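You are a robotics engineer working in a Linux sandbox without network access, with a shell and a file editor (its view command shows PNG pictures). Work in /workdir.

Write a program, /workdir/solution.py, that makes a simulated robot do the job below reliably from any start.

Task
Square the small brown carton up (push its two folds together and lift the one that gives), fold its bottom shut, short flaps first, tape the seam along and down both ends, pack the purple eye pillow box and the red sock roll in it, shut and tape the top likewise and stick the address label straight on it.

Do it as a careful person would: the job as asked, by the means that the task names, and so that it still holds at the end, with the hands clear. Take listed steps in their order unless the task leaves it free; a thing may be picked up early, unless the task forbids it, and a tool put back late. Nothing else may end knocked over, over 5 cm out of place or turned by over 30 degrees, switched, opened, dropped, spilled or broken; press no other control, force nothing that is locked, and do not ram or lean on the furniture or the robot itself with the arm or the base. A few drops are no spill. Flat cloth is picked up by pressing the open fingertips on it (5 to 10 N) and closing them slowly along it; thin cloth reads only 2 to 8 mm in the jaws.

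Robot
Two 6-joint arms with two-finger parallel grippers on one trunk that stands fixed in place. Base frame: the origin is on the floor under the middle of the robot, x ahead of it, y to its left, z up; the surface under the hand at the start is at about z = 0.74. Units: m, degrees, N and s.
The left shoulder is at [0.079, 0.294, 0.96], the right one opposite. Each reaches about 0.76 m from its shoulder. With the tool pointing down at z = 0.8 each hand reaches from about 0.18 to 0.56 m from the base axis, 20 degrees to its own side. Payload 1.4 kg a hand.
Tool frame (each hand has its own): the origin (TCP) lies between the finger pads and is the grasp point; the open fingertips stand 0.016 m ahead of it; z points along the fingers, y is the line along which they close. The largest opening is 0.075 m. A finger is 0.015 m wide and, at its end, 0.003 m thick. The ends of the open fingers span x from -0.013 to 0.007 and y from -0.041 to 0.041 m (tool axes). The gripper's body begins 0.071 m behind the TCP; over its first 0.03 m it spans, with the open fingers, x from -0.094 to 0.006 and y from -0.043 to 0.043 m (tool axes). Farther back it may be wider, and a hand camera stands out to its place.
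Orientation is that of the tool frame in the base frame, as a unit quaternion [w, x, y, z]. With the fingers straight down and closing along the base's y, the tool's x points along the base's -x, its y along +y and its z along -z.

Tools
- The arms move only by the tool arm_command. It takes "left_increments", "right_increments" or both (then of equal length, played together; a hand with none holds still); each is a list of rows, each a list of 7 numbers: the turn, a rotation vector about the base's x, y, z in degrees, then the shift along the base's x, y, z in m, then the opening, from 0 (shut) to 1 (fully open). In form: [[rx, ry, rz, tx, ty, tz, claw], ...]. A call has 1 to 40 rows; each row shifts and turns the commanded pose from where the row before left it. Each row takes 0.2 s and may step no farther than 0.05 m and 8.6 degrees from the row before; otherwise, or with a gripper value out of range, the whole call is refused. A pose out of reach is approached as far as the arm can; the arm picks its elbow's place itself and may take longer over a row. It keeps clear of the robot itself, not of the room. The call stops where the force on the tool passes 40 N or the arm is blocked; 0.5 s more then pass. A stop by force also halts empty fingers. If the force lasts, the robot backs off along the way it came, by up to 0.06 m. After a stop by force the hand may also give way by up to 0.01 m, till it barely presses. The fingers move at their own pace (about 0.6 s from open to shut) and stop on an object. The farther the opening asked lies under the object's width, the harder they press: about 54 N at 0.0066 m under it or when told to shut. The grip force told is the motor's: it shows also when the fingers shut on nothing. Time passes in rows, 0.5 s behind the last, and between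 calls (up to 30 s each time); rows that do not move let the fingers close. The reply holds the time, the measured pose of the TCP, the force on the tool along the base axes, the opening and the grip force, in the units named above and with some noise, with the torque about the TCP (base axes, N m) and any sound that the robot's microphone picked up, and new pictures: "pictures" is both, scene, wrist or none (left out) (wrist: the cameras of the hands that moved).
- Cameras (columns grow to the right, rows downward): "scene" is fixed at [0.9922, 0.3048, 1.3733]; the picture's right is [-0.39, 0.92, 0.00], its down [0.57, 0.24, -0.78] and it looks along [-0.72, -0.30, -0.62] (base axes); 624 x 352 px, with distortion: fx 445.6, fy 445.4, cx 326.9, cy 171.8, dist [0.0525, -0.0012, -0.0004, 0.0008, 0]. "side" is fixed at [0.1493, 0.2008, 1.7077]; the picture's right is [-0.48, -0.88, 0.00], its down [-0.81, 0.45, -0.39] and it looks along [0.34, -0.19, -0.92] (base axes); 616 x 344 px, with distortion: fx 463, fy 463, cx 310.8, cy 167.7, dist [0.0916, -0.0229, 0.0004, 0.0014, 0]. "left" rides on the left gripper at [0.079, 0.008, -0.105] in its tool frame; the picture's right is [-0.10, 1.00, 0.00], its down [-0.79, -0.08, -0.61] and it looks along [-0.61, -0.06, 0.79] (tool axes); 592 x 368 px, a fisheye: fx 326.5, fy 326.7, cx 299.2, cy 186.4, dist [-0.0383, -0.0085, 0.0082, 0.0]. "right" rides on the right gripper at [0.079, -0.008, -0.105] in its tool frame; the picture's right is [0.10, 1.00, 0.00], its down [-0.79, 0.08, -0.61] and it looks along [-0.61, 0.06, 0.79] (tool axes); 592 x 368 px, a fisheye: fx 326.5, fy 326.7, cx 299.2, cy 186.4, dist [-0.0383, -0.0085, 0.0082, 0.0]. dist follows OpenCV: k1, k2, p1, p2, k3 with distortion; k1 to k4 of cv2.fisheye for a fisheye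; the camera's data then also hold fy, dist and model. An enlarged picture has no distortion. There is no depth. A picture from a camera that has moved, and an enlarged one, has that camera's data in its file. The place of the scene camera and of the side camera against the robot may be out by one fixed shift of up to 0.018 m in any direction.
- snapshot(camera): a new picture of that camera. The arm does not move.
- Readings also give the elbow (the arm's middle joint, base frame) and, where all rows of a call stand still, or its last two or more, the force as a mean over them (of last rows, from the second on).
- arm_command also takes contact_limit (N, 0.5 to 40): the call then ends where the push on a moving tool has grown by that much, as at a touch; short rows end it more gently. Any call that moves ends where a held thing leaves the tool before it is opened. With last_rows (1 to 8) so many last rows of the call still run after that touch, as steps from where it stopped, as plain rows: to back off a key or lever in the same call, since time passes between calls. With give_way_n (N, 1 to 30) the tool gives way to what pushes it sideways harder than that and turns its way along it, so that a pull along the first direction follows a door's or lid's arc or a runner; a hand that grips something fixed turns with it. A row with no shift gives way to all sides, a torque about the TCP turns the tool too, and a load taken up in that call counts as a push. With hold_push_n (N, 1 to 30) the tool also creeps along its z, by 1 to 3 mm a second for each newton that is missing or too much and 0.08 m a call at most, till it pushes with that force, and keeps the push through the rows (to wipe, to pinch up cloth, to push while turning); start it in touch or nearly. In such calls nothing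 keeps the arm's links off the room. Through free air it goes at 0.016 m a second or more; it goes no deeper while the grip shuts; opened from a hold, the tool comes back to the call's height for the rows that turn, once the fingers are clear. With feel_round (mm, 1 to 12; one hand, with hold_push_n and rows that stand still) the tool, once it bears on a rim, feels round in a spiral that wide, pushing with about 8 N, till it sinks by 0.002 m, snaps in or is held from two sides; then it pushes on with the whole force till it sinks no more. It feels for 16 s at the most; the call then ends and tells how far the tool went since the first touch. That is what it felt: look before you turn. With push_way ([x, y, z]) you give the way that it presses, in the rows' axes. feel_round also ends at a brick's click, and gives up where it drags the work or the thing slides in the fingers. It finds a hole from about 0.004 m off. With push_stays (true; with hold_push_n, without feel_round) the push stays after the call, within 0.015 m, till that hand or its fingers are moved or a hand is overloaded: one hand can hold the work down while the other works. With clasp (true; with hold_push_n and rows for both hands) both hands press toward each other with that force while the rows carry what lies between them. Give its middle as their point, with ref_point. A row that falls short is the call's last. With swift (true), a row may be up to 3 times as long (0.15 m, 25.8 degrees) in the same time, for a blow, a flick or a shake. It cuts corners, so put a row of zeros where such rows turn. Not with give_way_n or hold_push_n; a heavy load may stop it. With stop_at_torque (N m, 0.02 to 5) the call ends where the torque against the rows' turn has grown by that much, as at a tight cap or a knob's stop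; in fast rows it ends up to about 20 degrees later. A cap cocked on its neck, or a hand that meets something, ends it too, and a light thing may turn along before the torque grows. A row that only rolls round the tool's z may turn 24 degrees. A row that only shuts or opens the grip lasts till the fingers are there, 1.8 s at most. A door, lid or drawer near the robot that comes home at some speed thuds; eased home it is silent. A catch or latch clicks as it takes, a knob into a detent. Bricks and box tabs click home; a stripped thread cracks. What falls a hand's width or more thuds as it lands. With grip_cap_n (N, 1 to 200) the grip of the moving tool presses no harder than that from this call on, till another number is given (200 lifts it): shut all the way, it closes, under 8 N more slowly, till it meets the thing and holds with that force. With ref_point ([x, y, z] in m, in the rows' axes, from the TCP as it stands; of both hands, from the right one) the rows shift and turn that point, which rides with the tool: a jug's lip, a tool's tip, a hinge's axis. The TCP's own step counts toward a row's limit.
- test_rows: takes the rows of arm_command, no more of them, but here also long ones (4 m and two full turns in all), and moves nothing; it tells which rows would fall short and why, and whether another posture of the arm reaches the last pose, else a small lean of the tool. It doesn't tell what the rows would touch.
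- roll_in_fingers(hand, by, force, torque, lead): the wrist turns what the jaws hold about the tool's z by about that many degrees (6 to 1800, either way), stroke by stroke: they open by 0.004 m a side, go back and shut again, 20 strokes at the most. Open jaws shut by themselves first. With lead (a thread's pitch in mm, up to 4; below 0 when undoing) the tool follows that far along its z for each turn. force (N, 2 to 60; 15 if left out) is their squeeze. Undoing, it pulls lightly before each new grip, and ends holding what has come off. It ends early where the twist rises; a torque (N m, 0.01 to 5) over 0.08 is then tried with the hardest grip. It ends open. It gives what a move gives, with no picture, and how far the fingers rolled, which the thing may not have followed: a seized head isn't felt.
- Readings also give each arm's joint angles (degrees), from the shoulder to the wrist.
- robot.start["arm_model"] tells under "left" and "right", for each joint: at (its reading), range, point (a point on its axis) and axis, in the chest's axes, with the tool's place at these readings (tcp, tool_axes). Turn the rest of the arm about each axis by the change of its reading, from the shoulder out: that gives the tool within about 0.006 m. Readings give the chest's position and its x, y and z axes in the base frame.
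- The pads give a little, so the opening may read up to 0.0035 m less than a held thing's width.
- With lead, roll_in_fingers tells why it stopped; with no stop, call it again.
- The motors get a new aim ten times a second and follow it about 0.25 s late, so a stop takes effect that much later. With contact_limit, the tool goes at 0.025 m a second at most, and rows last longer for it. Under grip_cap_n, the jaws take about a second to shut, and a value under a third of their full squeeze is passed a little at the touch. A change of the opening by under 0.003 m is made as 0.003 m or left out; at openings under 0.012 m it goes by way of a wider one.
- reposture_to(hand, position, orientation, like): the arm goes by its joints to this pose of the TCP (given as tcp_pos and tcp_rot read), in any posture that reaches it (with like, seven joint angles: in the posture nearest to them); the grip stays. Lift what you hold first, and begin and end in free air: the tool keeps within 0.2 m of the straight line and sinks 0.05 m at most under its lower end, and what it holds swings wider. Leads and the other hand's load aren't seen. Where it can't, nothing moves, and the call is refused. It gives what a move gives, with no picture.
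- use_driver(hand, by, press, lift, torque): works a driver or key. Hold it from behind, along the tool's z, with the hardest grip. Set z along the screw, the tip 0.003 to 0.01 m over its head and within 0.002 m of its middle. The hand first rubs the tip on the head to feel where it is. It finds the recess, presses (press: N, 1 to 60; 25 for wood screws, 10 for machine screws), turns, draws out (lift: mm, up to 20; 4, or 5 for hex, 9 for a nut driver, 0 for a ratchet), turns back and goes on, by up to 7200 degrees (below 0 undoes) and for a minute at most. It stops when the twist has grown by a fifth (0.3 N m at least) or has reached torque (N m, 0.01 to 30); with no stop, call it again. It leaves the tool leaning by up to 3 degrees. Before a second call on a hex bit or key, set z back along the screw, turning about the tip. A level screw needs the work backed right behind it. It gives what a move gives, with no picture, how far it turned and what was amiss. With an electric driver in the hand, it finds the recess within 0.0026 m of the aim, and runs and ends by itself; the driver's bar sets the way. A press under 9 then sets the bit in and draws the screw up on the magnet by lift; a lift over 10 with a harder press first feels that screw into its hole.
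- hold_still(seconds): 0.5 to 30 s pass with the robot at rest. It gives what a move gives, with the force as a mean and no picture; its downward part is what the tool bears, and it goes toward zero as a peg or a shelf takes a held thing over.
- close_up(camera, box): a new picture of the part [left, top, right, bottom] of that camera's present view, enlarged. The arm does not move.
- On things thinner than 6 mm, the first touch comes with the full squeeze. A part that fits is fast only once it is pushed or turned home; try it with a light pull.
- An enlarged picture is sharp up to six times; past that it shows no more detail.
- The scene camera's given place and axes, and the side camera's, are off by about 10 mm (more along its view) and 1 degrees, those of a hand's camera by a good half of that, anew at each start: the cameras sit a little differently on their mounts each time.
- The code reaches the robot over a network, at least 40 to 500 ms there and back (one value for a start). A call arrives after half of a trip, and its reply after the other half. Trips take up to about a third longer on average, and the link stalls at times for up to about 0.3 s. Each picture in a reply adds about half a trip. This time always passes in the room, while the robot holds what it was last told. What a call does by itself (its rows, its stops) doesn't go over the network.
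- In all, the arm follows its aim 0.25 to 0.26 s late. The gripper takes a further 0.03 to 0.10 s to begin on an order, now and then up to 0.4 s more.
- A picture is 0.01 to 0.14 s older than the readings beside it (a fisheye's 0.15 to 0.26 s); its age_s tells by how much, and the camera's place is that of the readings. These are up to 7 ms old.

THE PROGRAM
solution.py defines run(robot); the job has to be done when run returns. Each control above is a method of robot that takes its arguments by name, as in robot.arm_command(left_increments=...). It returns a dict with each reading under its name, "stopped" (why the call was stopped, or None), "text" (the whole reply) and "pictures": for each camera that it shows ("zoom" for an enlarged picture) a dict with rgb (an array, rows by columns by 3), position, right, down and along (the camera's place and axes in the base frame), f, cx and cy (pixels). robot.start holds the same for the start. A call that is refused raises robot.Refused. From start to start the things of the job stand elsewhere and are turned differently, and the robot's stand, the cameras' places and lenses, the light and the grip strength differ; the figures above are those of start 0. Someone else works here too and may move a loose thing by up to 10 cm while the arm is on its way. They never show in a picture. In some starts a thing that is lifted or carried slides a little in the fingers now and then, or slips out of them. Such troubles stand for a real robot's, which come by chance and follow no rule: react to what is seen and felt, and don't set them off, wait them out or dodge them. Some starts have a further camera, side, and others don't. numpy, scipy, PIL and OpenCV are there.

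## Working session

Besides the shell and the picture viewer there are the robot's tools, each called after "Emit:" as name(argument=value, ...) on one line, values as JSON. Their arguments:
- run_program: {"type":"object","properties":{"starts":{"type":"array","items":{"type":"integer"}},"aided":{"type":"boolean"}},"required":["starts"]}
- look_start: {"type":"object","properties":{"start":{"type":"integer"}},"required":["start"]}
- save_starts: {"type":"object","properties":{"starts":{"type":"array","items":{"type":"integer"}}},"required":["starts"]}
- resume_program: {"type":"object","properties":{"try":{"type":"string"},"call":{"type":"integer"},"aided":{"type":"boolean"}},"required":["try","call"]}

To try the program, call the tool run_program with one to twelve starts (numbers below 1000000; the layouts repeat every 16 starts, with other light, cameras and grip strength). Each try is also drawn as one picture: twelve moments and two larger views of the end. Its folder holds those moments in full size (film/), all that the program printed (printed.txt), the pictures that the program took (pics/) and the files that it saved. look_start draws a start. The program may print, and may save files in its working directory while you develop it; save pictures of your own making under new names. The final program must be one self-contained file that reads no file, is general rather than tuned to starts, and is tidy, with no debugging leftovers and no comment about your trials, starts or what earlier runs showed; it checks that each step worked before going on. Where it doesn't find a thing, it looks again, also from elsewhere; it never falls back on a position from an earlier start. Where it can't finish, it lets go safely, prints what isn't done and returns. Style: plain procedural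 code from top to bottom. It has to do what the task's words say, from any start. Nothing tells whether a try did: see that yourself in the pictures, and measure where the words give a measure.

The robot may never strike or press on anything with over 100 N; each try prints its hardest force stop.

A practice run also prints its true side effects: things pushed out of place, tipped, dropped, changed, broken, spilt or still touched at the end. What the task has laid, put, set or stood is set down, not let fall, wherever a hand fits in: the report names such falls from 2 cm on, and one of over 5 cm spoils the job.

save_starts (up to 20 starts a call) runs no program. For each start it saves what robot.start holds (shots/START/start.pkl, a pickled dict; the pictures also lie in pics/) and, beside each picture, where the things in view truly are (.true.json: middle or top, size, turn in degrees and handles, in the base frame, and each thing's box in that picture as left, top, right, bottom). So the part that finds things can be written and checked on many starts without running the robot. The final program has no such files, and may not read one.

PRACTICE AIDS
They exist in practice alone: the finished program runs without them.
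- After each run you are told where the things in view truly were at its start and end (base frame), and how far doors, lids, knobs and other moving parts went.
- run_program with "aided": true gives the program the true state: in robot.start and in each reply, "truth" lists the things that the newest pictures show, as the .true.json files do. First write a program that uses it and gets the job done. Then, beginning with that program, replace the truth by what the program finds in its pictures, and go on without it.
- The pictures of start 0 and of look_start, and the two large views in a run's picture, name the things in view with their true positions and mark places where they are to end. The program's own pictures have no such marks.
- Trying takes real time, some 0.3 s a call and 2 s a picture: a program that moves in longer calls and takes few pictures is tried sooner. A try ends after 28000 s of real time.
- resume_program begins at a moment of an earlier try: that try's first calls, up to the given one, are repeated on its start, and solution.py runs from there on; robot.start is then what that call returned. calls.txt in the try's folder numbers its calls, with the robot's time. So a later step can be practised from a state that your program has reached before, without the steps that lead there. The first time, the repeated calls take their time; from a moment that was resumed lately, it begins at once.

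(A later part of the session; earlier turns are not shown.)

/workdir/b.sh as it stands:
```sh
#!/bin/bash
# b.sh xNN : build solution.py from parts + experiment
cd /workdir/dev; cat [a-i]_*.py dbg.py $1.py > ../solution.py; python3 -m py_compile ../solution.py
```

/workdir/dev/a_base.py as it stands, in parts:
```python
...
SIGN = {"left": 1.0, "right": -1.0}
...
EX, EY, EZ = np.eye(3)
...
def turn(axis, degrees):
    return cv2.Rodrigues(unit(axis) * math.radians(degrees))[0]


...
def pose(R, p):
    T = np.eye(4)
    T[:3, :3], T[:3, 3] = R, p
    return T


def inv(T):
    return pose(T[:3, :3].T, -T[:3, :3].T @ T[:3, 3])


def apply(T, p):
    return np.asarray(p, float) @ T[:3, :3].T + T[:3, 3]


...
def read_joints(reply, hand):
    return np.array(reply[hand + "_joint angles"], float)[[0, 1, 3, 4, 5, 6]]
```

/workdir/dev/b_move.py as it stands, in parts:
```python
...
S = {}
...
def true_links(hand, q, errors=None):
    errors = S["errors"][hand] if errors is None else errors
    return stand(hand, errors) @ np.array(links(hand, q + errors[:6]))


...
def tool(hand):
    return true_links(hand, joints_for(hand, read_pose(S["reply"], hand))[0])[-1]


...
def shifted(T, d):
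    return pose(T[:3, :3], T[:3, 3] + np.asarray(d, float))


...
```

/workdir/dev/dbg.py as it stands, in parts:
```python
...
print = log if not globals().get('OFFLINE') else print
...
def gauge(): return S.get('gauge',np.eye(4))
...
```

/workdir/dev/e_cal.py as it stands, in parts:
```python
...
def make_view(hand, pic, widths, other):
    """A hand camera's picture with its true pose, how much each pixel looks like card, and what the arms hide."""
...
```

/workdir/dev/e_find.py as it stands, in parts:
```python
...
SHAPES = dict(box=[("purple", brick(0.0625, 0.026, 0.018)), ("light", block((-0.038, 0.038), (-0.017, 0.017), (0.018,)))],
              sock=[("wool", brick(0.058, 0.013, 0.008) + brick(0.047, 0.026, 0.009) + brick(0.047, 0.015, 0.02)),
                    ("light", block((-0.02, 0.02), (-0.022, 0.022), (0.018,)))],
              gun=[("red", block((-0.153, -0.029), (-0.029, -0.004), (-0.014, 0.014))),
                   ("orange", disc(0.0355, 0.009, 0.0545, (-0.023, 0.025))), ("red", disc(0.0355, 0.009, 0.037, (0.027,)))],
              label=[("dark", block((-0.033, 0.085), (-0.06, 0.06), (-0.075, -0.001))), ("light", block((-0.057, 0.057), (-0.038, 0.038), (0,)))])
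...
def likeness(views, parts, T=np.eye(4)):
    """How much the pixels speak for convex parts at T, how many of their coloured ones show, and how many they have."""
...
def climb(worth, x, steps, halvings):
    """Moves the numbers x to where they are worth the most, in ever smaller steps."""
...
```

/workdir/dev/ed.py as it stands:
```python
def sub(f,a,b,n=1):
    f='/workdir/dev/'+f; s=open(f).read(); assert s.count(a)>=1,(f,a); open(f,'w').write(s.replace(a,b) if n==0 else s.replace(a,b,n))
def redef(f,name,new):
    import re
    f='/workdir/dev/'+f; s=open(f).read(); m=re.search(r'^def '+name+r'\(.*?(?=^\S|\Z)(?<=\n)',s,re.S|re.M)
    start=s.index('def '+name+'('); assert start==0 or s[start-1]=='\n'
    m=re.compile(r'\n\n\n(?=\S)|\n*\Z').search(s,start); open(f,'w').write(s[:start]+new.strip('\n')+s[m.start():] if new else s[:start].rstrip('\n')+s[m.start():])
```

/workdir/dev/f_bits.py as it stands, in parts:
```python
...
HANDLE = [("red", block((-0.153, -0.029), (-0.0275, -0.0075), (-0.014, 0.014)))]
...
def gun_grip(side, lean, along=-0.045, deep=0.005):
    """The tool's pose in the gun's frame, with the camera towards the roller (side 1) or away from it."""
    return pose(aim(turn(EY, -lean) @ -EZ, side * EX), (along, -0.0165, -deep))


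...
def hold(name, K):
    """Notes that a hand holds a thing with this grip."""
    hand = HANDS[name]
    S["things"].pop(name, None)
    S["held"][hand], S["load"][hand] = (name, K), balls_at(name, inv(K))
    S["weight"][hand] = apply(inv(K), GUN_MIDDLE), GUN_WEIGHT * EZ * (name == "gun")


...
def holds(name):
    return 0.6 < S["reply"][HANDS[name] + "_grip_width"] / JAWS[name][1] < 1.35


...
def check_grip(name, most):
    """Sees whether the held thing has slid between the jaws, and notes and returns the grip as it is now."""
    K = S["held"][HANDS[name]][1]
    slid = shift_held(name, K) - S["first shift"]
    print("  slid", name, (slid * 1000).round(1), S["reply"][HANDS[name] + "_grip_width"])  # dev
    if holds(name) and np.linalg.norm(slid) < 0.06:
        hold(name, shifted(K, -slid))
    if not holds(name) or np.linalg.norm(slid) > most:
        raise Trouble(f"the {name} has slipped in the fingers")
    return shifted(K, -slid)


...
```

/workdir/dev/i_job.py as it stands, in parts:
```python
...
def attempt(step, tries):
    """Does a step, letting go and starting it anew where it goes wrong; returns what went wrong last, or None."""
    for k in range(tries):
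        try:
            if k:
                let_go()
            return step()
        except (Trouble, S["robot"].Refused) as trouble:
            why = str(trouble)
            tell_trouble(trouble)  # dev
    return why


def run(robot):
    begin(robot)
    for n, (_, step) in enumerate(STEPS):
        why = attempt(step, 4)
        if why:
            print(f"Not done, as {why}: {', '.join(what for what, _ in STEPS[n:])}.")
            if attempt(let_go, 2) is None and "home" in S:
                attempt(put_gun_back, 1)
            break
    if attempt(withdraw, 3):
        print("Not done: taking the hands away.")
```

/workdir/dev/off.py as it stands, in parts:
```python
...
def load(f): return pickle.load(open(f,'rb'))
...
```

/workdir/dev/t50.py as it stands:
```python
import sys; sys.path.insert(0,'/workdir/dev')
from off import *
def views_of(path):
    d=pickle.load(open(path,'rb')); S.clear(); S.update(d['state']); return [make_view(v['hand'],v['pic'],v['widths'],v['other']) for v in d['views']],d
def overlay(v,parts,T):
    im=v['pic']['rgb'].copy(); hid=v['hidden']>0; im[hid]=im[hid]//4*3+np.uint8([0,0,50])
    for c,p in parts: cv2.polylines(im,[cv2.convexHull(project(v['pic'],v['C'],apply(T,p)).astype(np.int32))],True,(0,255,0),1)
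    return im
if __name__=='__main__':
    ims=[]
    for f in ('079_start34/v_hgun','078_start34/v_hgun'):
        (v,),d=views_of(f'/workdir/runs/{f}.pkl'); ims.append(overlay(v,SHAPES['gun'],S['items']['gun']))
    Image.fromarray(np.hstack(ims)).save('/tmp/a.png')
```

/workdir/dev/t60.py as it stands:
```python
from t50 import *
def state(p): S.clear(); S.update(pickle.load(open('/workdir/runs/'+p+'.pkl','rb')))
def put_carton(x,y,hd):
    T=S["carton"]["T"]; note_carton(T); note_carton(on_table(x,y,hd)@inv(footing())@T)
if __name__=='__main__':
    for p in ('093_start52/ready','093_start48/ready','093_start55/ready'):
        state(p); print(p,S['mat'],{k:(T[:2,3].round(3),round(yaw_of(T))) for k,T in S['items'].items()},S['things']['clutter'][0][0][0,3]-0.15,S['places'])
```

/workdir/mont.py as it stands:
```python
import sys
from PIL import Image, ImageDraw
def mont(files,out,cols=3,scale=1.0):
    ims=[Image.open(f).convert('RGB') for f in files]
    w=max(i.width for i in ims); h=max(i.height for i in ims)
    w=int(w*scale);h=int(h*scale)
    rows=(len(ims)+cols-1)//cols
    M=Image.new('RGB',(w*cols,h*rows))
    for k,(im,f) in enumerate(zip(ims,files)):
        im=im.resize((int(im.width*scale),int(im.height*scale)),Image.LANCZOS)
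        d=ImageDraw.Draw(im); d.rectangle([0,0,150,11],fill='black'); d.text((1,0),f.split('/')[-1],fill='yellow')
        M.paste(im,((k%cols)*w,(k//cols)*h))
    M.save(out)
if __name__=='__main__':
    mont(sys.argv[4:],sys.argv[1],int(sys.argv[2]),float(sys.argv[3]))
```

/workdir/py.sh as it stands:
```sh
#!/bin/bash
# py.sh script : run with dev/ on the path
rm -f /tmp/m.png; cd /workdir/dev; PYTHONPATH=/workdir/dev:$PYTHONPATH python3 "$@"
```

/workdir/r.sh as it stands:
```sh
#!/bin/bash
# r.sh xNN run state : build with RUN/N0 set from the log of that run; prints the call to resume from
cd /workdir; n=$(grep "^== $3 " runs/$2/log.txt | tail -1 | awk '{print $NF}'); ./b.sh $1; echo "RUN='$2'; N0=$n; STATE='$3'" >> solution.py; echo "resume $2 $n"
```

```bash
cd /workdir; sed -i '243s/"bottom"/"standing"/' dev/g_flaps.py; sed -n 243p dev/g_flaps.py; head -30 runs/116_start103/printed.txt | cut -c1-300; sed -n 606,636p runs/116_start103/calls.txt | tr '\n' ';'; ls runs/116_start103/pics | grep png | awk -F_ '$1>680 && $1<730' | tr '\n' ' '; grep -h "slid gun" runs/11[056]_start*/log.txt | awk '{$1="";$2="";print}' | tr '\n' ';'
```

```text
    bring(*S["places"]["packing" if upper_end() else "standing"], near=0.035 if upper_end() else 0.055, straight=8)
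606 1064.5 s arm_command;607 1064.7 s snapshot;608 1071.3 s arm_command;609 1071.6 s snapshot;610 1073.8 s arm_command;611 1074.1 s snapshot;612 1076.6 s arm_command;613 1076.9 s snapshot;614 1078.8 s arm_command;615 1084.3 s arm_command;616 1085.3 s arm_command;617 1085.6 s snapshot;618 1087.5 s arm_command;619 1088.7 s arm_command;620 1090.1 s arm_command;621 1091.5 s arm_command;622 1092.9 s arm_command;623 1101.3 s arm_command;624 1102.2 s reposture_to;625 1104.0 s arm_command;626 1105.6 s arm_command;627 1106.8 s arm_command;628 1108.2 s arm_command;629 1109.5 s arm_command;630 1111.0 s arm_command;631 1112.7 s arm_command;632 1113.8 s reposture_to;633 1115.4 s arm_command;634 1117.1 s arm_command;635 1118.5 s arm_command;636 1120.0 s arm_command;699_right.png 701_right.png 706_left.png 708_right.png 721_right.png 724_right.png 726_right.png 728_right.png   [0. 0. 1.] 0.0218;  [0. 0. 0.] 0.0218;  [0. 0. 0.] 0.0219;  [-0.5 0. -1. ] 0.0219;  [-1. 0. -4.5] 0.0217;  [-0.5 0. 2.5] 0.0218;  [-0.5 0. 0.5] 0.0218;  [-0.5 0. -1. ] 0.0219;  [-1. 0. -4.] 0.0219;  [0. 0. 0.5] 0.0218;  [0. 0. 0.] 0.0218;  [0. 0. 0.5] 0.022;  [-0.5 0. -1.5] 0.022;  [0. 0. 0.5] 0.022;  [ 4. 0. -6.5] 0.0218;  [0. 0. 1.] 0.0218;  [0. 0. 1.] 0.0218;  [-0.5 0. -1.5] 0.0218;  [0. 0. 0.] 0.0218;  [0. 0. 1.] 0.0219;  [0. 0. 2.] 0.0219;  [0. 0. 0.5] 0.022;  [ 0. 0. -2.] 0.022;  [0. 0. 1.] 0.0218;  [0. 0. 0.] 0.0218;  [0. 0. 0.] 0.0219;  [-0.5 0. -2. ] 0.0219;  [ 0.5 0. -6. ] 0.0219;  [0. 0. 1.] 0.0219;  [0. 0. 1.] 0.022;  [0. 0. 0.] 0.022;  [0. 0. 0.5] 0.022;  [0. 0. 1.] 0.022;  [0. 0. 2.] 0.0218;  [-0.5 0. -1. ] 0.0218;  [0. 0. 0.] 0.0218;  [ 7. -0. -75.5] 0.0208;  [-0.5 0. -1. ] 0.0218;  [-0.5 0. -2. ] 0.0219;  [-0.5 0. -1. ] 0.0219;  [-0.5 0. -0.5] 0.0218;  [0. 0. 1.] 0.0218;  [-0.5 0. 0. ] 0.0219;  [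 1.5 0. -3.5] 0.0219;  [-0.5 0. -1.5] 0.0218;  [0. 0. 2.5] 0.0218;  [-0.5 0. -3. ] 0.0218;  [0. 0. 2.] 0.0218;  [-0.5 0. -1.5] 0.0218;  [ 0. 0. -1.] 0.0218;  [0. 0. 1.] 0.0218;  [0. 0. 0.5] 0.0218;
```

```bash
cd /workdir; cat > /tmp/a8.py <<'E'
from t60 import *
for t in ('trouble1','trouble2','trouble3'):
    state('116_start103/'+t); g=[x for x in S['snaps'][-1] if 'gun' in x['name']]; k=[x for n,x in S['known'].items() if 'gun' in n]
    H=gun_grip(1,15); G=tool('right')@inv(H); print(t,g,k,'\n   model',G[:3,3].round(3),G[:3,:3].round(2).tolist(),apply(G,(-0.09,-0.0165,0)).round(3),S['reply']['right_wrist_force'],S['reply']['right_moment'],S['reply']['right_grip_width'])
E
./py.sh /tmp/a8.py; cd runs/116_start103; python3 - <<'E'
import json,glob
for f in sorted(glob.glob('pics/6[5-9]*_right.json')+glob.glob('pics/7[0-3]*_right.json')):
    d=json.load(open(f)); print(f[5:8],[round(x,2) for x in d['position']],end='; ')
E
```

```text
trouble1 [{'name': 'red tape gun', 'centre': [0.719, -0.279, 0.919], 'size': [0.307, 0.125, 0.058], 'yaw': 77.0, 'tilt': 120, 'foot_top_z': [0.769, 1.068], 'handles': [[0.694, -0.339, 0.989]]}] [{'name': 'red tape gun', 'centre': [0.719, -0.279, 0.919], 'size': [0.307, 0.125, 0.058], 'yaw': 77.0, 'tilt': 120, 'foot_top_z': [0.769, 1.068], 'handles': [[0.694, -0.339, 0.989]]}] 
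   model [ 0.658 -0.333  0.915] [[-0.39, 0.57, -0.73], [0.41, -0.6, -0.69], [-0.83, -0.56, -0.0]] [ 0.683 -0.36   0.999] [-14.1, 5.5, -4.6] [-0.35, 0.26, -0.06] 0.0208
trouble2 [{'name': 'red tape gun', 'centre': [0.719, -0.279, 0.919], 'size': [0.307, 0.125, 0.058], 'yaw': 77.0, 'tilt': 120, 'foot_top_z': [0.769, 1.068], 'handles': [[0.694, -0.339, 0.989]]}] [{'name': 'red tape gun', 'centre': [0.513, -0.463, 0.807], 'size': [0.307, 0.125, 0.058], 'yaw': 46.0, 'tilt': 21, 'foot_top_z': [0.722, 0.892], 'handles': [[0.465, -0.539, 0.839]]}] 
   model [ 0.492 -0.474  0.879] [[0.6, -0.76, -0.26], [0.76, 0.64, -0.12], [0.26, -0.13, 0.96]] [ 0.45  -0.553  0.858] [0.4, -0.8, 0.8] [0.17, -0.4, 0.05] 0.0152
trouble3 [{'name': 'red tape gun', 'centre': [0.719, -0.279, 0.919], 'size': [0.307, 0.125, 0.058], 'yaw': 77.0, 'tilt': 120, 'foot_top_z': [0.769, 1.068], 'handles': [[0.694, -0.339, 0.989]]}] [{'name': 'red tape gun', 'centre': [0.5, -0.498, 0.769], 'size': [0.307, 0.125, 0.058], 'yaw': 38.0, 'tilt': 0, 'foot_top_z': [0.74, 0.798], 'handles': [[0.438, -0.57, 0.769]]}] 
   model [ 0.425 -0.48   0.789] [[0.62, -0.77, 0.15], [0.78, 0.63, 0.0], [-0.1, 0.12, 0.99]] [ 0.382 -0.561  0.797] [-0.4, 0.0, -0.7] [0.03, -0.04, -0.03] 0.0
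662 [0.32, -0.43, 1.05]; 664 [0.45, -0.51, 0.96]; 666 [0.47, -0.5, 0.89]; 668 [0.47, -0.5, 0.89]; 672 [0.56, -0.4, 0.92]; 699 [0.22, -0.26, 1.05]; 701 [0.43, -0.25, 1.05]; 708 [0.23, -0.22, 1.08]; 721 [0.32, -0.42, 1.02]; 724 [0.5, -0.52, 0.96]; 726 [0.51, -0.51, 0.89]; 728 [0.51, -0.51, 0.89]; 733 [0.56, -0.4, 0.92]; 
```

```bash
cd /workdir; grep -n -A28 "^def make_view" dev/*.py | cut -d- -f3- | cut -c1-200 | head -50; grep -A14 "^def look" dev/e_cal.py; cat runs/116_start103/pics/672_right.json; grep "slid" runs/116_start103/log.txt | grep -v slide; cd runs/116_start103/pics;  python3 ../../../mont.py /tmp/m.png 2 1 668_right.png 672_right.png
```

```text
dev/e_cal.py:21:def make_view(hand, pic, widths, other):
    """A hand camera's picture with its true pose, how much each pixel looks like card, and what the arms hide."""
    rgb = pic["rgb"]
    q = joints_for(hand, camera_pose(pic) @ inv(mount(hand, np.zeros(18))))[0]
    T = true_links(hand, q)[-1]
    C = T @ mount(hand, S["errors"][hand])
    smooth = cv2.GaussianBlur(rgb, (0, 0), 1)
    view = dict(widths=widths, other=other, hand=hand, pic=pic, q=q, T=T, C=C, tint=tint(smooth), tone=np.log(rgb.astype(np.float32) + 25))
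    parts = [apply(T, p) for p in gripper_parts(widths[hand])[:5]]
    parts += [apply(other[6], p) for p in gripper_parts(widths[OTHER[hand]])]
    parts += [box_corners((other[3] @ pose(np.eye(3), (0.04, 0, 0.02)), vec(0.075, 0.04, 0.06))),
              box_corners((other[2] @ pose(np.eye(3), (0.12, 0, 0.05)), vec(0.16, 0.04, 0.045)))]
    view["arms"] = hull_mask(pic, C, parts)
    view["hidden"] = grow(view["arms"], 20).astype(np.float32)
    if hand in S["brown"]:
        rate_card(view)
    return view


def rate_card(view):
    off = (view["tint"] - S["brown"][view["hand"]]) / (0.085, 0.13)
    view["like"] = np.exp(-0.5 * (off ** 2).sum(2)).astype(np.float32)
    grey = (view["like"] < 0.1) & (off[..., 0] > -5.5) & (off[..., 0] < 0) & (view["pic"]["rgb"].max(2) < 125)
    slack = 8 if S["errors"][view["hand"]][15:].any() else 22
    view["hidden"] = grow(grow(view["arms"], slack) & grey | (cv2.erode(view["arms"], np.ones((2 * slack, 2 * slack))) > 0), 3).astype(np.float32)


def look(hand):
    pic = S["robot"].snapshot(camera=hand)["pictures"][hand]
def look(hand):
    pic = S["robot"].snapshot(camera=hand)["pictures"][hand]
    other = true_links(OTHER[hand], read_joints(S["reply"], OTHER[hand]))
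    return make_view(hand, pic, {h: S["reply"][h + "_grip_width"] for h in SIGN}, other)


def watch(hand, target, far, steep=55, turned=0):
    """Takes a picture of the target from about this far, this steeply, and this far round from the arm's own side."""
    toward = math.degrees(math.atan2(target[1] - 0.3 * SIGN[hand], target[0] - 0.06))
    claw, S["claw"][hand] = S["claw"][hand], 1.0
    options = []
    for d, rise, swing, roll in itertools.product((0, -0.04, 0.04, 0.08), (0, -10, 10, -20, -30), (0, -20, 20, -40, 40), (0, -25, 25)):
        ahead = turn(EZ, toward + turned + swing) @ EX
        z = turn(np.cross(EZ, ahead), steep + rise) @ ahead
        C = pose(turn(z, roll) @ aim(z, np.cross(EZ, ahead)) @ turn(EX, -13), np.asarray(target) - (far + d) * z)
{"position": [0.563, -0.4018, 0.9215], "right": [-0.6031, 0.603, 0.5222], "down": [0.0573, -0.6203, 0.7824], "along": [0.7957, 0.5017, 0.3394], "f": 326.5, "cx": 299.2, "cy": 186.4, "fy": 326.7, "dist": [-0.0383, -0.0085, 0.0082, 0.0], "model": "fisheye", "age_s": 0.17}  slid gun [0. 0. 0.] 0.0218
  slid box [-0.8  0.   0. ] 0.0515
  slid sock [0. 0. 0.] 0.0518
  slid gun [  7.   -0.  -75.5] 0.0208
  slid gun [-0.5  0.  -1. ] 0.0218
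```

View /tmp/m.png

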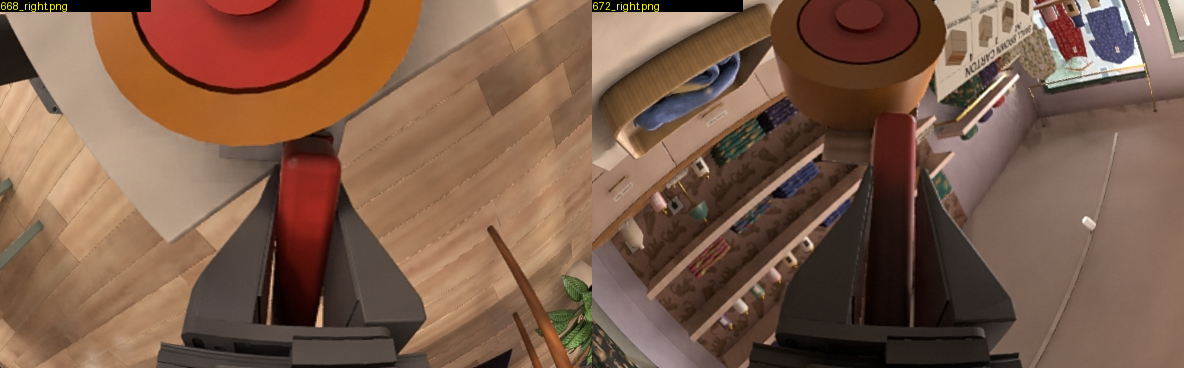

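```bash
cd /workdir; cat > /tmp/a9.py <<'E'
from t60 import *
import json
state('116_start103/trouble1'); K=gun_grip(1,15); ims=[]
for n in ('668','672','733'):
    pic=json.load(open(f'/workdir/runs/116_start103/pics/{n}_right.json')); pic['rgb']=np.array(Image.open(f'/workdir/runs/116_start103/pics/{n}_right.png').convert('RGB'))
    view=make_view('right',pic,{h:S['reply'][h+'_grip_width'] for h in SIGN},true_links('left',read_joints(S['reply'],'left')))
    def grip(x): return shifted(pose(turn(EY,x[2])@K[:3,:3],K[:3,3]),(x[0],0,x[1]))
    for parts in (SHAPES['gun'][1:],SHAPES['gun'][1:]+HANDLE):
      r=[climb(lambda x: likeness([view],parts,view['T']@inv(grip(x)))[0],(0,0,a),(0.006,0.006,6),3) for a in (0,-30,30)]
      w,x=max(r,key=lambda r:r[0]); G=view['T']@inv(grip(x))
      print(n,[(round(w),x.round(3)) for w,x in r],apply(gauge().T@gauge()@inv(gauge()),G[:3,3]).round(3),apply(inv(gauge())@G,(-0.09,-0.0165,0)).round(3),math.degrees(math.acos(G[2,2])))
    ims.append(overlay(view,parts,G))
Image.fromarray(np.hstack(ims)).save('/tmp/m.png')
E
./py.sh /tmp/a9.py
```

```text
668 [(33706, array([-0.002,  0.   ,  0.   ])), (32344, array([  0.012,  -0.016, -19.5  ])), (31999, array([-0.003,  0.018, 12.   ]))] [ 0.46  -0.484  0.769] [ 0.413 -0.562  0.769] 0.43496432939780305
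668 [(41033, array([-0.002,  0.   ,  0.   ])), (39442, array([  0.006,  -0.012, -12.   ])), (39554, array([-0.006,  0.011, 10.5  ]))] [ 0.46  -0.484  0.769] [ 0.413 -0.562  0.769] 0.43496432939780305
672 [(5652, array([ -0.022,   0.089, -18.   ])), (5652, array([ -0.022,   0.089, -18.   ])), (5652, array([ -0.022,   0.089, -18.   ]))] [ 0.739 -0.256  0.921] [ 0.742 -0.299  1.001] 104.79798247457768
672 [(6125, array([ -0.024,   0.09 , -18.   ])), (6125, array([ -0.024,   0.09 , -18.   ])), (6032, array([ -0.021,   0.095, -15.   ]))] [ 0.74  -0.255  0.92 ] [ 0.743 -0.297  1.   ] 104.79798247457768
733 [(33428, array([-0.002, -0.003, -1.5  ])), (32927, array([  0.005,  -0.014, -10.5  ])), (32239, array([-0.005,  0.016, 12.   ]))] [ 0.657 -0.33   0.912] [ 0.679 -0.356  0.996] 91.22513683409422
733 [(39054, array([-0.002, -0.003, -1.5  ])), (37751, array([  0.005,  -0.012, -10.5  ])), (37980, array([-0.003,  0.01 ,  6.   ]))] [ 0.657 -0.33   0.912] [ 0.679 -0.356  0.996] 91.22513683409422
```

View /tmp/m.png

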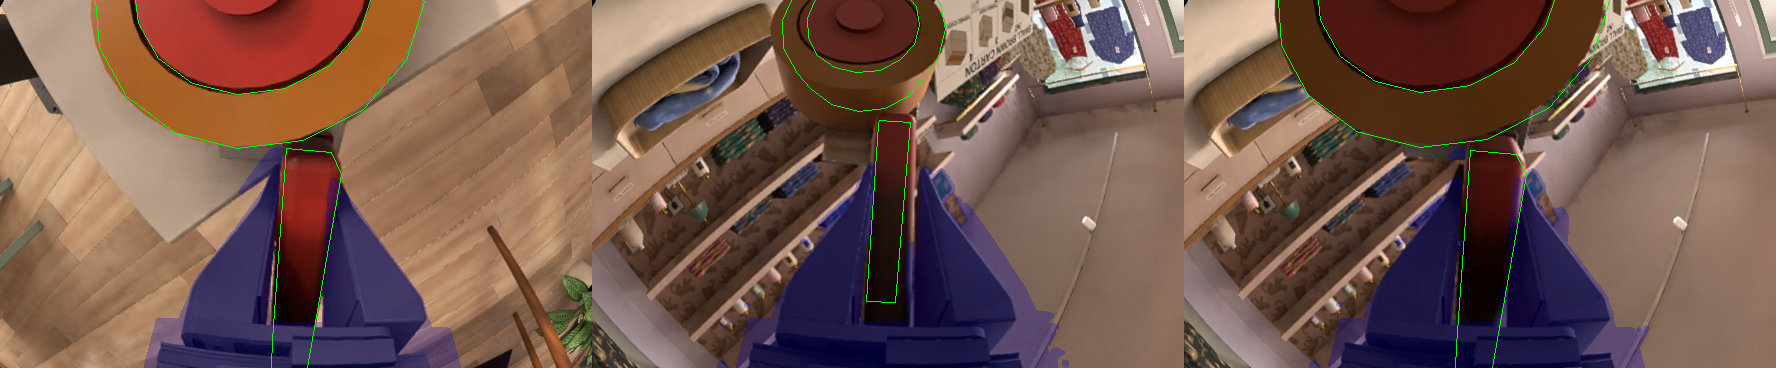

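```bash
cd /workdir; cat > /tmp/e1.py <<'E'
from ed import *
sub('f_bits.py','''    if holds(name) and np.linalg.norm(slid) < 0.06:
        hold(name, shifted(K, -slid))
''','''    if holds(name) and np.linalg.norm(slid) < 0.12:
        sunk = np.clip(slid[2], -0.02, 0.02)
        swung = turn(EY, math.degrees(math.atan2(slid[2] - sunk, 0.085)))
        hold(name, pose(swung @ K[:3, :3], K[:3, 3] - (slid[0], 0, sunk)))
''')
sub('f_bits.py','Sees whether the held thing has slid between the jaws,','Sees whether the held thing has slid or swung between the jaws,')
sub('i_job.py','why = attempt(step, 4)','why = attempt(step, 5)')
sub('i_job.py','''        except (Trouble, S["robot"].Refused) as trouble:
''','''        except (Trouble, S["robot"].Refused, ValueError, TypeError, IndexError) as trouble:
''')
E
./py.sh /tmp/e1.py; sed -n '/^== shut2/,/== tape2/p' runs/116_start104/log.txt | cut -c1-200;  python3 mont.py /tmp/m.png 1 0.9 runs/116_start104/z_tape2.png runs/116_start104/z_label.png
```

```text
== shut2 t 954 real 181 call 567
20 see t 958 mid [ 0.436 -0.001  0.792] hd 41.7 sk 90.0 sh 0.73 [54 90 51 90] | off [ 3 -5  0] 0.2 sk 87 [53 89 49 89]
  slide left 0.67 [ 1.4  0.  80. ] [ 1.4  0.  80. ]
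  slide right 0.7 [0.25 0.3  0.  ] [0.25 0.3  0.  ]
21 see t 994 mid [ 0.424 -0.134  0.792] hd 42.7 sk 90.0 sh 0.69 [54 90 51 90] | off [ 2 -2  0] 0.3 sk 87 [53 89 49 89]
tape 0.67 -42 [  0.666   1.002   0.777   0.85    0.     50.     50.    330.      0.001   0.056]
gun [ 0.43  -0.466] 48 0.66/1.00 off [ 0 -1  0] 1.1 tilt 0
   shift 21 gun [ 3. -4.] 0.93/0.42 [0. 1. 0.]
   shift 22 gun [ 4. -4.] 0.94/0.38 [0. 1. 0.]
took gun 1.03 0.0219 [2. 0. 1.]
  slid gun [-0.5  0.  -1. ] 0.0219
[ 0.124 -0.046 53.    -4.     0.   ] roller [128.  -2. -44.] g 53 F [5. 1. 0.] C [ 6.  0. -0.] [90. 90. 90. 90.] slip [ 4. -2.  7.]
  ! 672 1101.2 heard: rip, snap
heard ['rip', 'rip', 'rip', 'rip', 'rip', 'rip', 'rip', 'rip', 'rip', 'rip', 'rip', 'rip', 'rip', 'rip', 'rip', 'rip', 'rip', 'rip', 'snap'] (0.124, np.float64(-0.046), 40)
22 see t 1138 mid [ 0.421 -0.134  0.792] hd 42.8 sk 90.0 sh 0.75 [90 90 90 90] | off [ 0 -2  0] 0.0 sk 87 [90 90 90 90]
  tape seen ['1.00/1.00', '1.00/1.00', '1.00/1.00', '1.00/1.00', '1.00/1.00', '0.97/1.00'] 0.22286375 0.54706883
== tape2 t 1142 real 351 call 690
```

View /tmp/m.png

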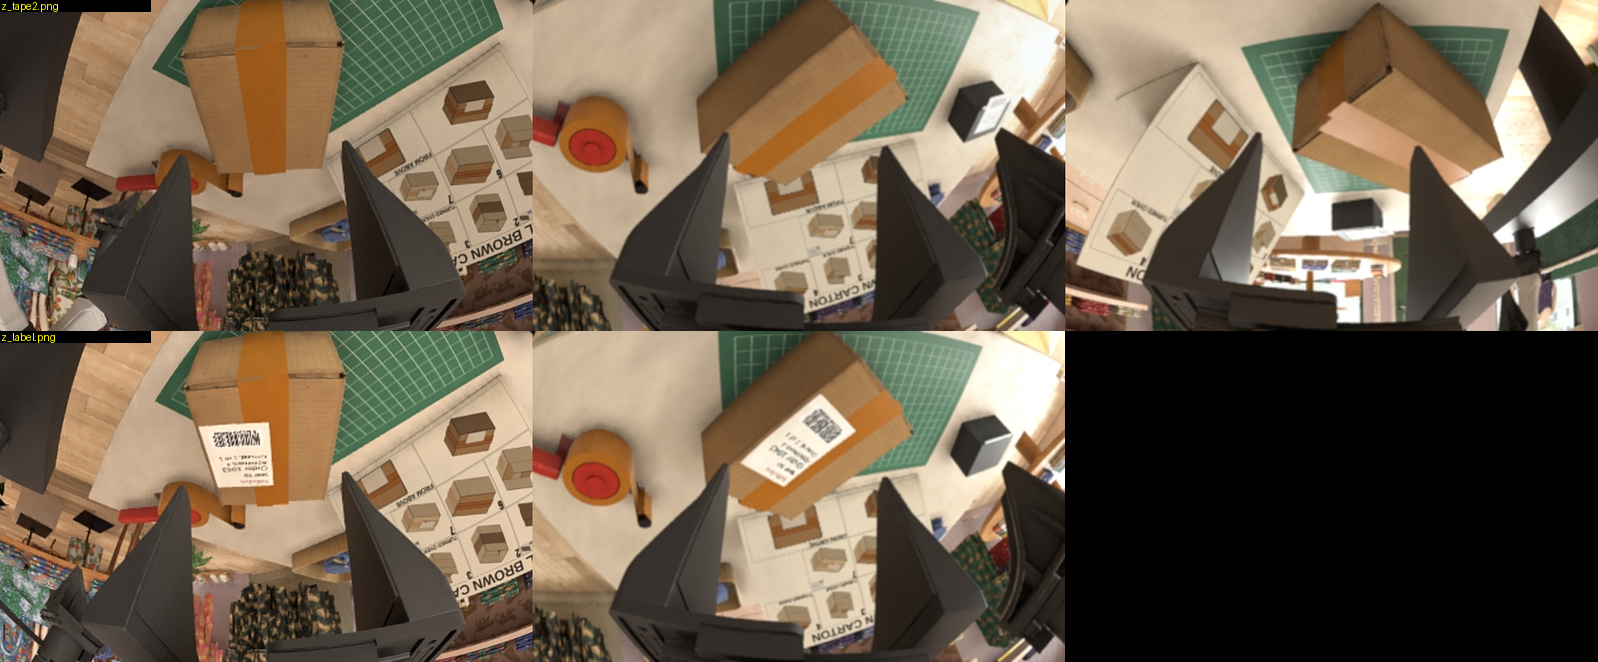

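```bash
cd /workdir; ./r.sh x50 116_start107 trouble1; echo "FROM='box'; LAST='sock'" >> solution.py
```

```text
resume 116_start107 413
```

Emit:
resume_program(try="116_start107", call=413, aided=true)

```text
start 107: the program ran to its end; ended at 837 s after 92 calls; force stops 0; side effects: none; picture: runs/119_start107/film.png
truly, at the start (base frame, m): purple eye pillow box middle [0.387, 0.293, 0.758], turned 25.0 degrees; small brown carton inside top [0.425, 0.034, 0.818], turned -94.0 degrees; red sock roll middle [0.403, -0.262, 0.76], turned -85.0 degrees; address label middle [0.517, 0.366, 0.815], turned -100.0 degrees; small brown carton left bottom flap middle [0.387, 0.072, 0.748], turned to 0.0 degrees (shut 90.0, open 0.0); small brown carton back bottom flap middle [0.369, -0.112, 0.751], turned to 0.0 degrees (shut 90.0, open 0.0); small brown carton right bottom flap middle [0.37, -0.147, 0.744], turned to -0.0 degrees (shut 90.0, open 0.0); small brown carton front bottom flap middle [0.38, 0.038, 0.742], turned to 0.0 degrees (shut 90.0, open 0.0); small brown carton left wall middle [0.472, 0.066, 0.748], turned to 2.0 degrees (shut 90.0, open 0.0); small brown carton back wall middle [0.458, -0.118, 0.751], turned to 178.0 degrees (shut 90.0, open 0.0); small brown carton right wall middle [0.455, -0.154, 0.744], turned to 2.0 degrees (shut 90.0, open 0.0); label feeder middle [0.543, 0.361, 0.777], turned -100.0 degrees; small brown carton left top flap middle [0.556, 0.06, 0.748], turned to 0.0 degrees (shut 90.0, open 0.0); small brown carton front top flap middle [0.558, 0.024, 0.742], turned to 0.0 degrees (shut 90.0, open 0.0); small brown carton back top flap middle [0.546, -0.125, 0.751], turned to 0.0 degrees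 (shut 90.0, open 0.0); small brown carton right top flap middle [0.54, -0.16, 0.744], turned to -0.0 degrees (shut 90.0, open 0.0)
truly, at the end (base frame, m): small brown carton middle [0.487, 0.06, 0.792], turned -48.0 degrees; purple eye pillow box middle [0.429, -0.04, 0.765], turned 43.0 degrees; small brown carton inside top [0.43, 0.009, 0.748], turned -48.0 degrees; red sock roll middle [0.482, 0.0, 0.767], turned -133.0 degrees; address label middle [0.517, 0.366, 0.815], turned -100.0 degrees; red tape gun middle [0.489, -0.494, 0.769], turned 50.0 degrees; small brown carton left top flap middle [0.358, 0.089, 0.877], turned to 1.2 degrees (shut 90.0, open 0.0); label feeder middle [0.543, 0.361, 0.777], turned -100.0 degrees; small brown carton left wall middle [0.357, 0.089, 0.792], turned to 87.4 degrees (shut 90.0, open 0.0); small brown carton back top flap middle [0.378, -0.047, 0.881], turned to 0.8 degrees (shut 90.0, open 0.0); small brown carton back wall middle [0.377, -0.047, 0.792], turned to 92.6 degrees (shut 90.0, open 0.0); small brown carton right top flap middle [0.507, -0.077, 0.877], turned to -0.7 degrees (shut 90.0, open 0.0); small brown carton front top flap middle [0.487, 0.06, 0.881], turned to 0.3 degrees (shut 90.0, open 0.0); small brown carton left bottom flap middle [0.384, 0.062, 0.746], turned to 89.9 degrees (shut 90.0, open 0.0); small brown carton right wall middle [0.507, -0.077, 0.792], turned to 87.4 degrees (shut 90.0, open 0.0)
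truly, parts that move: small brown carton left bottom flap turns from 90 (shut) to 0 (open) degrees: 0 at the start, 0 to 153.2 on the way, 89.9 at the end; small brown carton back bottom flap turns from 90 (shut) to 0 (open) degrees: 0 at the start, -0.8 to 90.3 on the way, 90.2 at the end; small brown carton right bottom flap turns from 90 (shut) to 0 (open) degrees: -0 at the start, -0 to 154.8 on the way, 89.9 at the end; small brown carton front bottom flap turns from 90 (shut) to 0 (open) degrees: 0 at the start, 0 to 90.3 on the way, 90.2 at the end; small brown carton left wall turns from 90 (shut) to 0 (open) degrees: 2 at the start, 2 to 135 on the way, 87.4 at the end; small brown carton back wall turns from 90 (shut) to 0 (open) degrees: 178 at the start, 45 to 178 on the way, 92.6 at the end; small brown carton right wall turns from 90 (shut) to 0 (open) degrees: 2 at the start, 2 to 135 on the way, 87.4 at the end; small brown carton left top flap turns from 90 (shut) to 0 (open) degrees: 0 at the start, 0 to 2.7 on the way, 1.2 at the end
```

```bash
cd /workdir; cut -c1-200 runs/119_start107/log.txt; cat dev/e_cal.py | sed -n '52,$p'
```

```text
15 see t 707 mid [0.435 0.002 0.792] hd 42.0 sk 90.0 sh 0.62 [0 0 0 0] | off [2 0 0] 0.1 sk 87 [0 1 1 0]
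  spot box 0.58 (array([0.36 , 0.245]), -68)
box [0.423 0.29 ] -65 0.77/1.00 off [4 2 0] 2.1 tilt 0
   shift 12 box [6. 0.] 0.87/0.67 [4. 2. 0.]
   shift 13 box [ 8. -2.] 0.86/0.69 [4. 2. 0.]
   shift 14 box [ 6. -0.] 0.86/0.58 [ 3.  3. -0.]
took box 0.53 0.0513 [ 6. -0.  0.]
box [0.361 0.242] -68 0.80/0.97 off [1 3 0] 0.8 tilt 0
   shift 15 box [0. 1.] 0.83/1.00 [1. 3. 0.]
   shift 16 box [1. 0.] 0.87/1.00 [1. 3. 0.]
   shift 17 box [1. 0.] 0.90/0.90 [1. 3. 0.]
took box 0.25 0.0513 [0.8 0.  0. ]
   shift 18 box [0. 0.] 0.91/0.86 [-0.  0. -1.]
  slid box [-0.8  0.   0. ] 0.0513
  inside box 2741
== box t 782 real 93 call 469
16 see t 786 mid [0.436 0.003 0.792] hd 40.9 sk 90.0 sh 0.56 [0 0 0 0] | off [3 0 0] 1.2 sk 87 [0 1 1 0]
sock [ 0.411 -0.323] 2 0.57/1.00 off [-5 -1  0] -1.8 tilt 0
   shift 19 sock [2. 4.] 0.59/1.00 [5. 1. 0.]
   shift 20 sock [2. 5.] 0.63/0.99 [5. 1. 0.]
   shift 21 sock [3. 0.] 0.63/0.97 [ 6. -1. -1.]
took sock 0.25 0.052 [3. 0. 0.]
   shift 22 sock [3. 0.] 0.67/0.97 [ 6. -3.  1.]
  slid sock [0. 0. 0.] 0.052
  inside sock 2284
== sock t 833 real 54 call 503


def watch(hand, target, far, steep=55, turned=0):
    """Takes a picture of the target from about this far, this steeply, and this far round from the arm's own side."""
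    toward = math.degrees(math.atan2(target[1] - 0.3 * SIGN[hand], target[0] - 0.06))
    claw, S["claw"][hand] = S["claw"][hand], 1.0
    options = []
    for d, rise, swing, roll in itertools.product((0, -0.04, 0.04, 0.08), (0, -10, 10, -20, -30), (0, -20, 20, -40, 40), (0, -25, 25)):
        ahead = turn(EZ, toward + turned + swing) @ EX
        z = turn(np.cross(EZ, ahead), steep + rise) @ ahead
        C = pose(turn(z, roll) @ aim(z, np.cross(EZ, ahead)) @ turn(EX, -13), np.asarray(target) - (far + d) * z)
        options.append((abs(d) * 4 + abs(rise) / 60 + abs(swing) / 100 + abs(roll) / 150, C @ inv(mount(hand, S["errors"][hand]))))
    best = (-1, None)
    for cost, T in sorted(options, key=lambda o: o[0]):
        q, margin = joints(hand, T)
        if min(1, (margin - 4) / 10) - cost > best[0]:
            rating = min(1, (margin - 4) / 10, (clearance(hand, q) - 0.015) / 0.025)
            best = max(best, (rating - cost if rating > 0 else -1, T), key=lambda b: b[0])
    S["claw"][hand] = claw
    if best[1] is None:
        raise Trouble(f"the {hand} hand finds no place to look from")
    travel(hand, best[1], 1.0)
    S["looking"].add(hand)
    return look(hand)


def level_map(view, image, z, cell=0.004):
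    """The picture laid on a level plane, on a grid that starts at (0.1, -0.8); and where it shows anything."""
    x, y = np.meshgrid(np.arange(0.1, 0.9, cell), np.arange(-0.8, 0.8, cell), indexing="ij")
    points = np.stack([x, y, np.full_like(x, z)], -1)
    at = project(view["pic"], view["C"], points)
    shown = (at > 1).all(2) & (at < np.array(image.shape[1::-1]) - 2).all(2) & (sample(view["hidden"], at) < 0.5)
    return sample(image.astype(np.float32), at), shown


def best_rectangle(score, size, yaws, rim=0.03, cell=0.004):
    """Middle and turn of the rectangle that has the most score within and the least round it."""
    n = int((math.hypot(*size) / 2 + rim) / cell) + 1
    x, y = np.meshgrid(*[np.arange(-n, n + 1) * cell] * 2, indexing="ij")
    best = (-np.inf,)
    for yaw in yaws:
        c, s = math.cos(math.radians(yaw)), math.sin(math.radians(yaw))
        out = np.maximum(np.abs(c * x + s * y) - size[0] / 2, np.abs(c * y - s * x) - size[1] / 2)
        kernel = ((out < 0) * 2.0 - (out < rim)) / (out < 0).sum()
        total = cv2.filter2D(score.astype(np.float32), -1, kernel.astype(np.float32), borderType=cv2.BORDER_CONSTANT)
        i, j = np.unravel_index(total.argmax(), total.shape)
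        best = max(best, (total[i, j], 0.1 + i * cell, -0.8 + j * cell, yaw))
    return best


def flat_pose(x, y, yaw):
    """The frame of the flat carton whose outline has its middle at x, y."""
    R = turn(EZ, yaw) @ np.column_stack([EY, EZ, EX])
    return pose(R, vec(x, y, TABLE + BOARD + WIDTH / 2) + R[:, 0] * WIDTH / 2)


def green_of(view):
    t = view["tint"]
    return (t[..., 0] < S["brown"].get(view["hand"], (0.3,))[0] - 0.55) & (t[..., 1] < 0.05) & (view["pic"]["rgb"][..., 1] > 35)


def find_flat_carton(views):
    """Learns the card's colour from what lies on the green mat, and finds the flat carton roughly."""
    total, count = 0, 0
    for view in views:
        green, shown = level_map(view, green_of(view), TABLE)
        green = cv2.morphologyEx(((green > 0.5) & shown).astype(np.uint8), cv2.MORPH_OPEN, np.ones((2, 2)))
        green[:25], green[160:], green[:, :110], green[:, 300:] = 0, 0, 0, 0
        if green.sum() < 300:
            continue
        within = cv2.fillConvexPoly(np.zeros_like(green), cv2.convexHull(cv2.findNonZero(green)), 1) > 0
        colour = level_map(view, view["tint"], TABLE)[0][within & shown & ~grow(green, 3)]
        S["brown"][view["hand"]] = np.median(colour[colour[:, 0] - colour[:, 1] > np.median(colour[:, 0] - colour[:, 1]) - 0.05], 0)
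        rate_card(view)
        like, shown = level_map(view, view["like"] * (view["like"] > 0.4), TABLE + 0.01)
        total = total + np.where(grow(within, 16), like - 0.3, -0.1) * shown
        count = count + shown
    if len(S["brown"]) < 2:
        return None
    found = best_rectangle(total / np.maximum(count, 1), (HEIGHT + 2 * FLAP, LENGTH + WIDTH), range(-45, 46, 3))
    return found[1:] if found[0] > 0.25 else None


def find_mat(views):
    """The middle of the green mat that the work is done on."""
    total, count = 0, 0
    for view in views:
        green, shown = level_map(view, green_of(view), TABLE)
        shown &= level_map(view, view["like"], TABLE)[0] < 0.3
        total, count = total + (green - 0.4) * shown, count + shown
    return vec(*best_rectangle(total / np.maximum(count, 1), (0.32, 0.44), [0], 0.02)[1:3])


def see_fingertips(hand, views):
    """The open fingertips' pixels, from the mean of pictures with changing backgrounds."""
    mean = np.mean([v["pic"]["rgb"][..., :2].mean(2) for v in views], 0).astype(np.float32)
    tips = []
    for u, v in project(views[0]["pic"], mount(hand, np.zeros(18)), FINGERTIPS).astype(int):
        window = mean[v - 55:v + 65, u - 55:u + 55]
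        limit = (np.percentile(window[-25:], 15) + np.median(window[:55])) / 2
        dark = (cv2.resize(window, None, fx=4, fy=4, interpolation=cv2.INTER_CUBIC) < limit).astype(np.uint8)
        _, labels, boxes, _ = cv2.connectedComponentsWithStats(cv2.morphologyEx(dark, cv2.MORPH_OPEN, np.ones((5, 5))))
        k = np.bincount(labels[-1][labels[-1] > 0]).argmax()
        top = boxes[k, 1]
        tips.append((u - 55.5 + (np.flatnonzero(labels[top + 6] == k).mean() + 0.5) / 4, v - 55.5 + top / 4))
    return np.array(tips)


def camera_on(view, slabs, reaches):
    """Where the camera must be for the slabs to lie on the picture, and how firmly that is known."""
    def camera(x):
        return view["C"] @ pose(rot(x[:3]), x[3:])
    x, share = fit_edges([view], lambda x: (slabs, [camera(x)]), np.zeros(6), [0.06] * 3 + [0.015] * 3, reaches)
    C = camera(x)
    edges = find_edges(view, C, slabs, 3)
    if share < 0.5:
        return None
    edges = {k: v[(edges["weight"] > 0) & (np.abs(edges["offset"]) < 1.5)] for k, v in edges.items()}
    r = edge_misses(view, C, slabs, edges)
    J = np.column_stack([(edge_misses(view, C @ pose(rot(d[:3]), d[3:]), slabs, edges) - r) / 1e-5 for d in np.eye(6) * 1e-5])
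    doubt = np.linalg.inv(J.T @ J / 8 + np.eye(6)) + np.diag([0.002] * 3 + [0.0007] * 3) ** 2
    return C, np.linalg.cholesky(np.linalg.inv(doubt)).T


def solve_errors(views, tips, place, doubt=(0.03, 0.03, 5)):
    """Fits both arms' errors and the flat carton's place to the cameras' poses against the carton."""
    views = [v for v in views if v.get("against")]

    def misses(x):
        errors = {"left": USUAL + x[:18] * SPREAD, "right": USUAL + x[18:36] * SPREAD}
        carton = flat_pose(*(place + x[36:] * doubt))
        out = [x]
        for v in views:
            e = errors[v["hand"]]
            E = inv(carton @ v["against"][0]) @ true_links(v["hand"], v["q"], e)[-1] @ mount(v["hand"], e)
            r = v["against"][1] @ np.r_[unrot(E[:3, :3]), E[:3, 3]]
            out.append(r / (1 + r @ r / 30) ** 0.25)
        for h, (pic, pixels) in tips.items():
            out.append((project(pic, mount(h, errors[h]), FINGERTIPS) - pixels).ravel() / 0.7)
        return np.concatenate(out)
    x = least_squares(misses, np.zeros(39), ftol=1e-4).x
    S["errors"] = {"left": USUAL + x[:18] * SPREAD, "right": USUAL + x[18:36] * SPREAD}
    S["goal"] = {h: true_links(h, joints_for(h, S["told"][h])[0] - S["lead"][h] - STICK * S["drag"][h])[-1] for h in SIGN}
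    return place + x[36:] * doubt


def viewpoints(hand, target, count, chance):
    """Tool poses in widely differing postures whose camera has the target in the upper middle of its picture."""
    found = []
    while len(found) < 60:
        q = chance.uniform((-15, -25, 35, 0, 35, -105), (70, 65, 150, 82, 145, 105))
        T = links(hand, q)[-1]
        d = apply(inv(T @ mount(hand, np.zeros(18))), target)
        far = np.linalg.norm(d)
        if (0.29 < far < 0.42 and abs(d[0]) < 0.2 * far and -0.33 * far < d[1] < -0.12 * far and d[2] > 0
                and T[2, 3] > 0.88 and SIGN[hand] * T[1, 3] > -0.12 and clearance(hand, q) > 0.04):
            found.append(q)
    chosen = [joints(hand, S["goal"][hand])[0]]
    for _ in range(count):
        chosen.append(max(found, key=lambda q: min(np.linalg.norm((q - c) * (1, 1, 1, 1, 1, 0.4)) for c in chosen)))
    order = [chosen.pop(0)]
    while chosen:
        order.append(chosen.pop(int(np.argmin([np.abs((q - order[-1]) * (1, 1, 1, 1, 1, 0.6)).max() for q in chosen]))))
    return order[1:]


def rest_pose(hand):
    return links(hand, vec(-25, -25, 125, 55, 90, 0))[-1]


def calibrate(given=None):
    """Looks at the flat carton from many postures to learn each arm's errors; returns the carton's place."""
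    S["things"]["leaflet"] = [(pose(turn(EY, 18), (0.645, 0.02, 0.87)), vec(0.04, 0.35, 0.15))]
    S["things"]["clutter"] = [(pose(np.eye(3), (0.5, 0, TABLE)), vec(0.3, 0.8, 0.08))]
    views = []
    for hand, q in (("left", (25, -20, 110, 70, 95, 25)), ("right", (25, -20, 110, 70, 95, 25))):
        travel(hand, links(hand, vec(*q))[-1], 1.0)
    views = [look(hand) for hand in SIGN]
    place = find_flat_carton(views)
    if place is None:
        raise Trouble("the flat carton is not to be seen")
    place, doubt = np.array(place), (0.03, 0.03, 5)
    if given is not None:
        place, doubt = np.array(given), (0.0003, 0.0003, 0.3)
    chance, tips = np.random.default_rng(1), {}

    def measure(view, reaches):
        carton = flat_pose(*place)
        view["C"] = true_links(view["hand"], view["q"])[-1] @ mount(view["hand"], S["errors"][view["hand"]])
        seen = camera_on(view, carton_slabs(carton, 2, [0] * 8), reaches)
        view["against"] = seen and (inv(carton) @ seen[0], seen[1])

    for view in views:
        measure(view, (48, 36, 24, 16, 10, 6, 4, 3))
    for hand in SIGN:
        travel(OTHER[hand], rest_pose(OTHER[hand]))
        for k, q in enumerate(viewpoints(hand, vec(*place[:2], TABLE), 7, chance)):
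            if k in (0, 2, 4):
                place = solve_errors(views, tips, place, doubt)
            travel(hand, true_links(hand, q)[-1])
            views.append(look(hand))
            measure(views[-1], (40, 28, 16, 10, 6, 4, 3))
        own = [v for v in views if v["hand"] == hand]
        tips[hand] = own[0]["pic"], see_fingertips(hand, own)
    place = solve_errors(views, tips, place, doubt)
    for view in views:
        measure(view, (10, 6, 4, 3))
    place = solve_errors(views, tips, place, doubt)
    S["views"] = views
    for view in views:
        view["C"] = true_links(view["hand"], view["q"])[-1] @ mount(view["hand"], S["errors"][view["hand"]])
    S["mat"] = find_mat(views)
    note_carton(flat_pose(*place), 2, np.zeros(8))
    if min(sum(bool(v["against"]) for v in views if v["hand"] == h) for h in SIGN) < 5:
        raise Trouble("the hands' cameras do not show the carton well enough")
    return place
```

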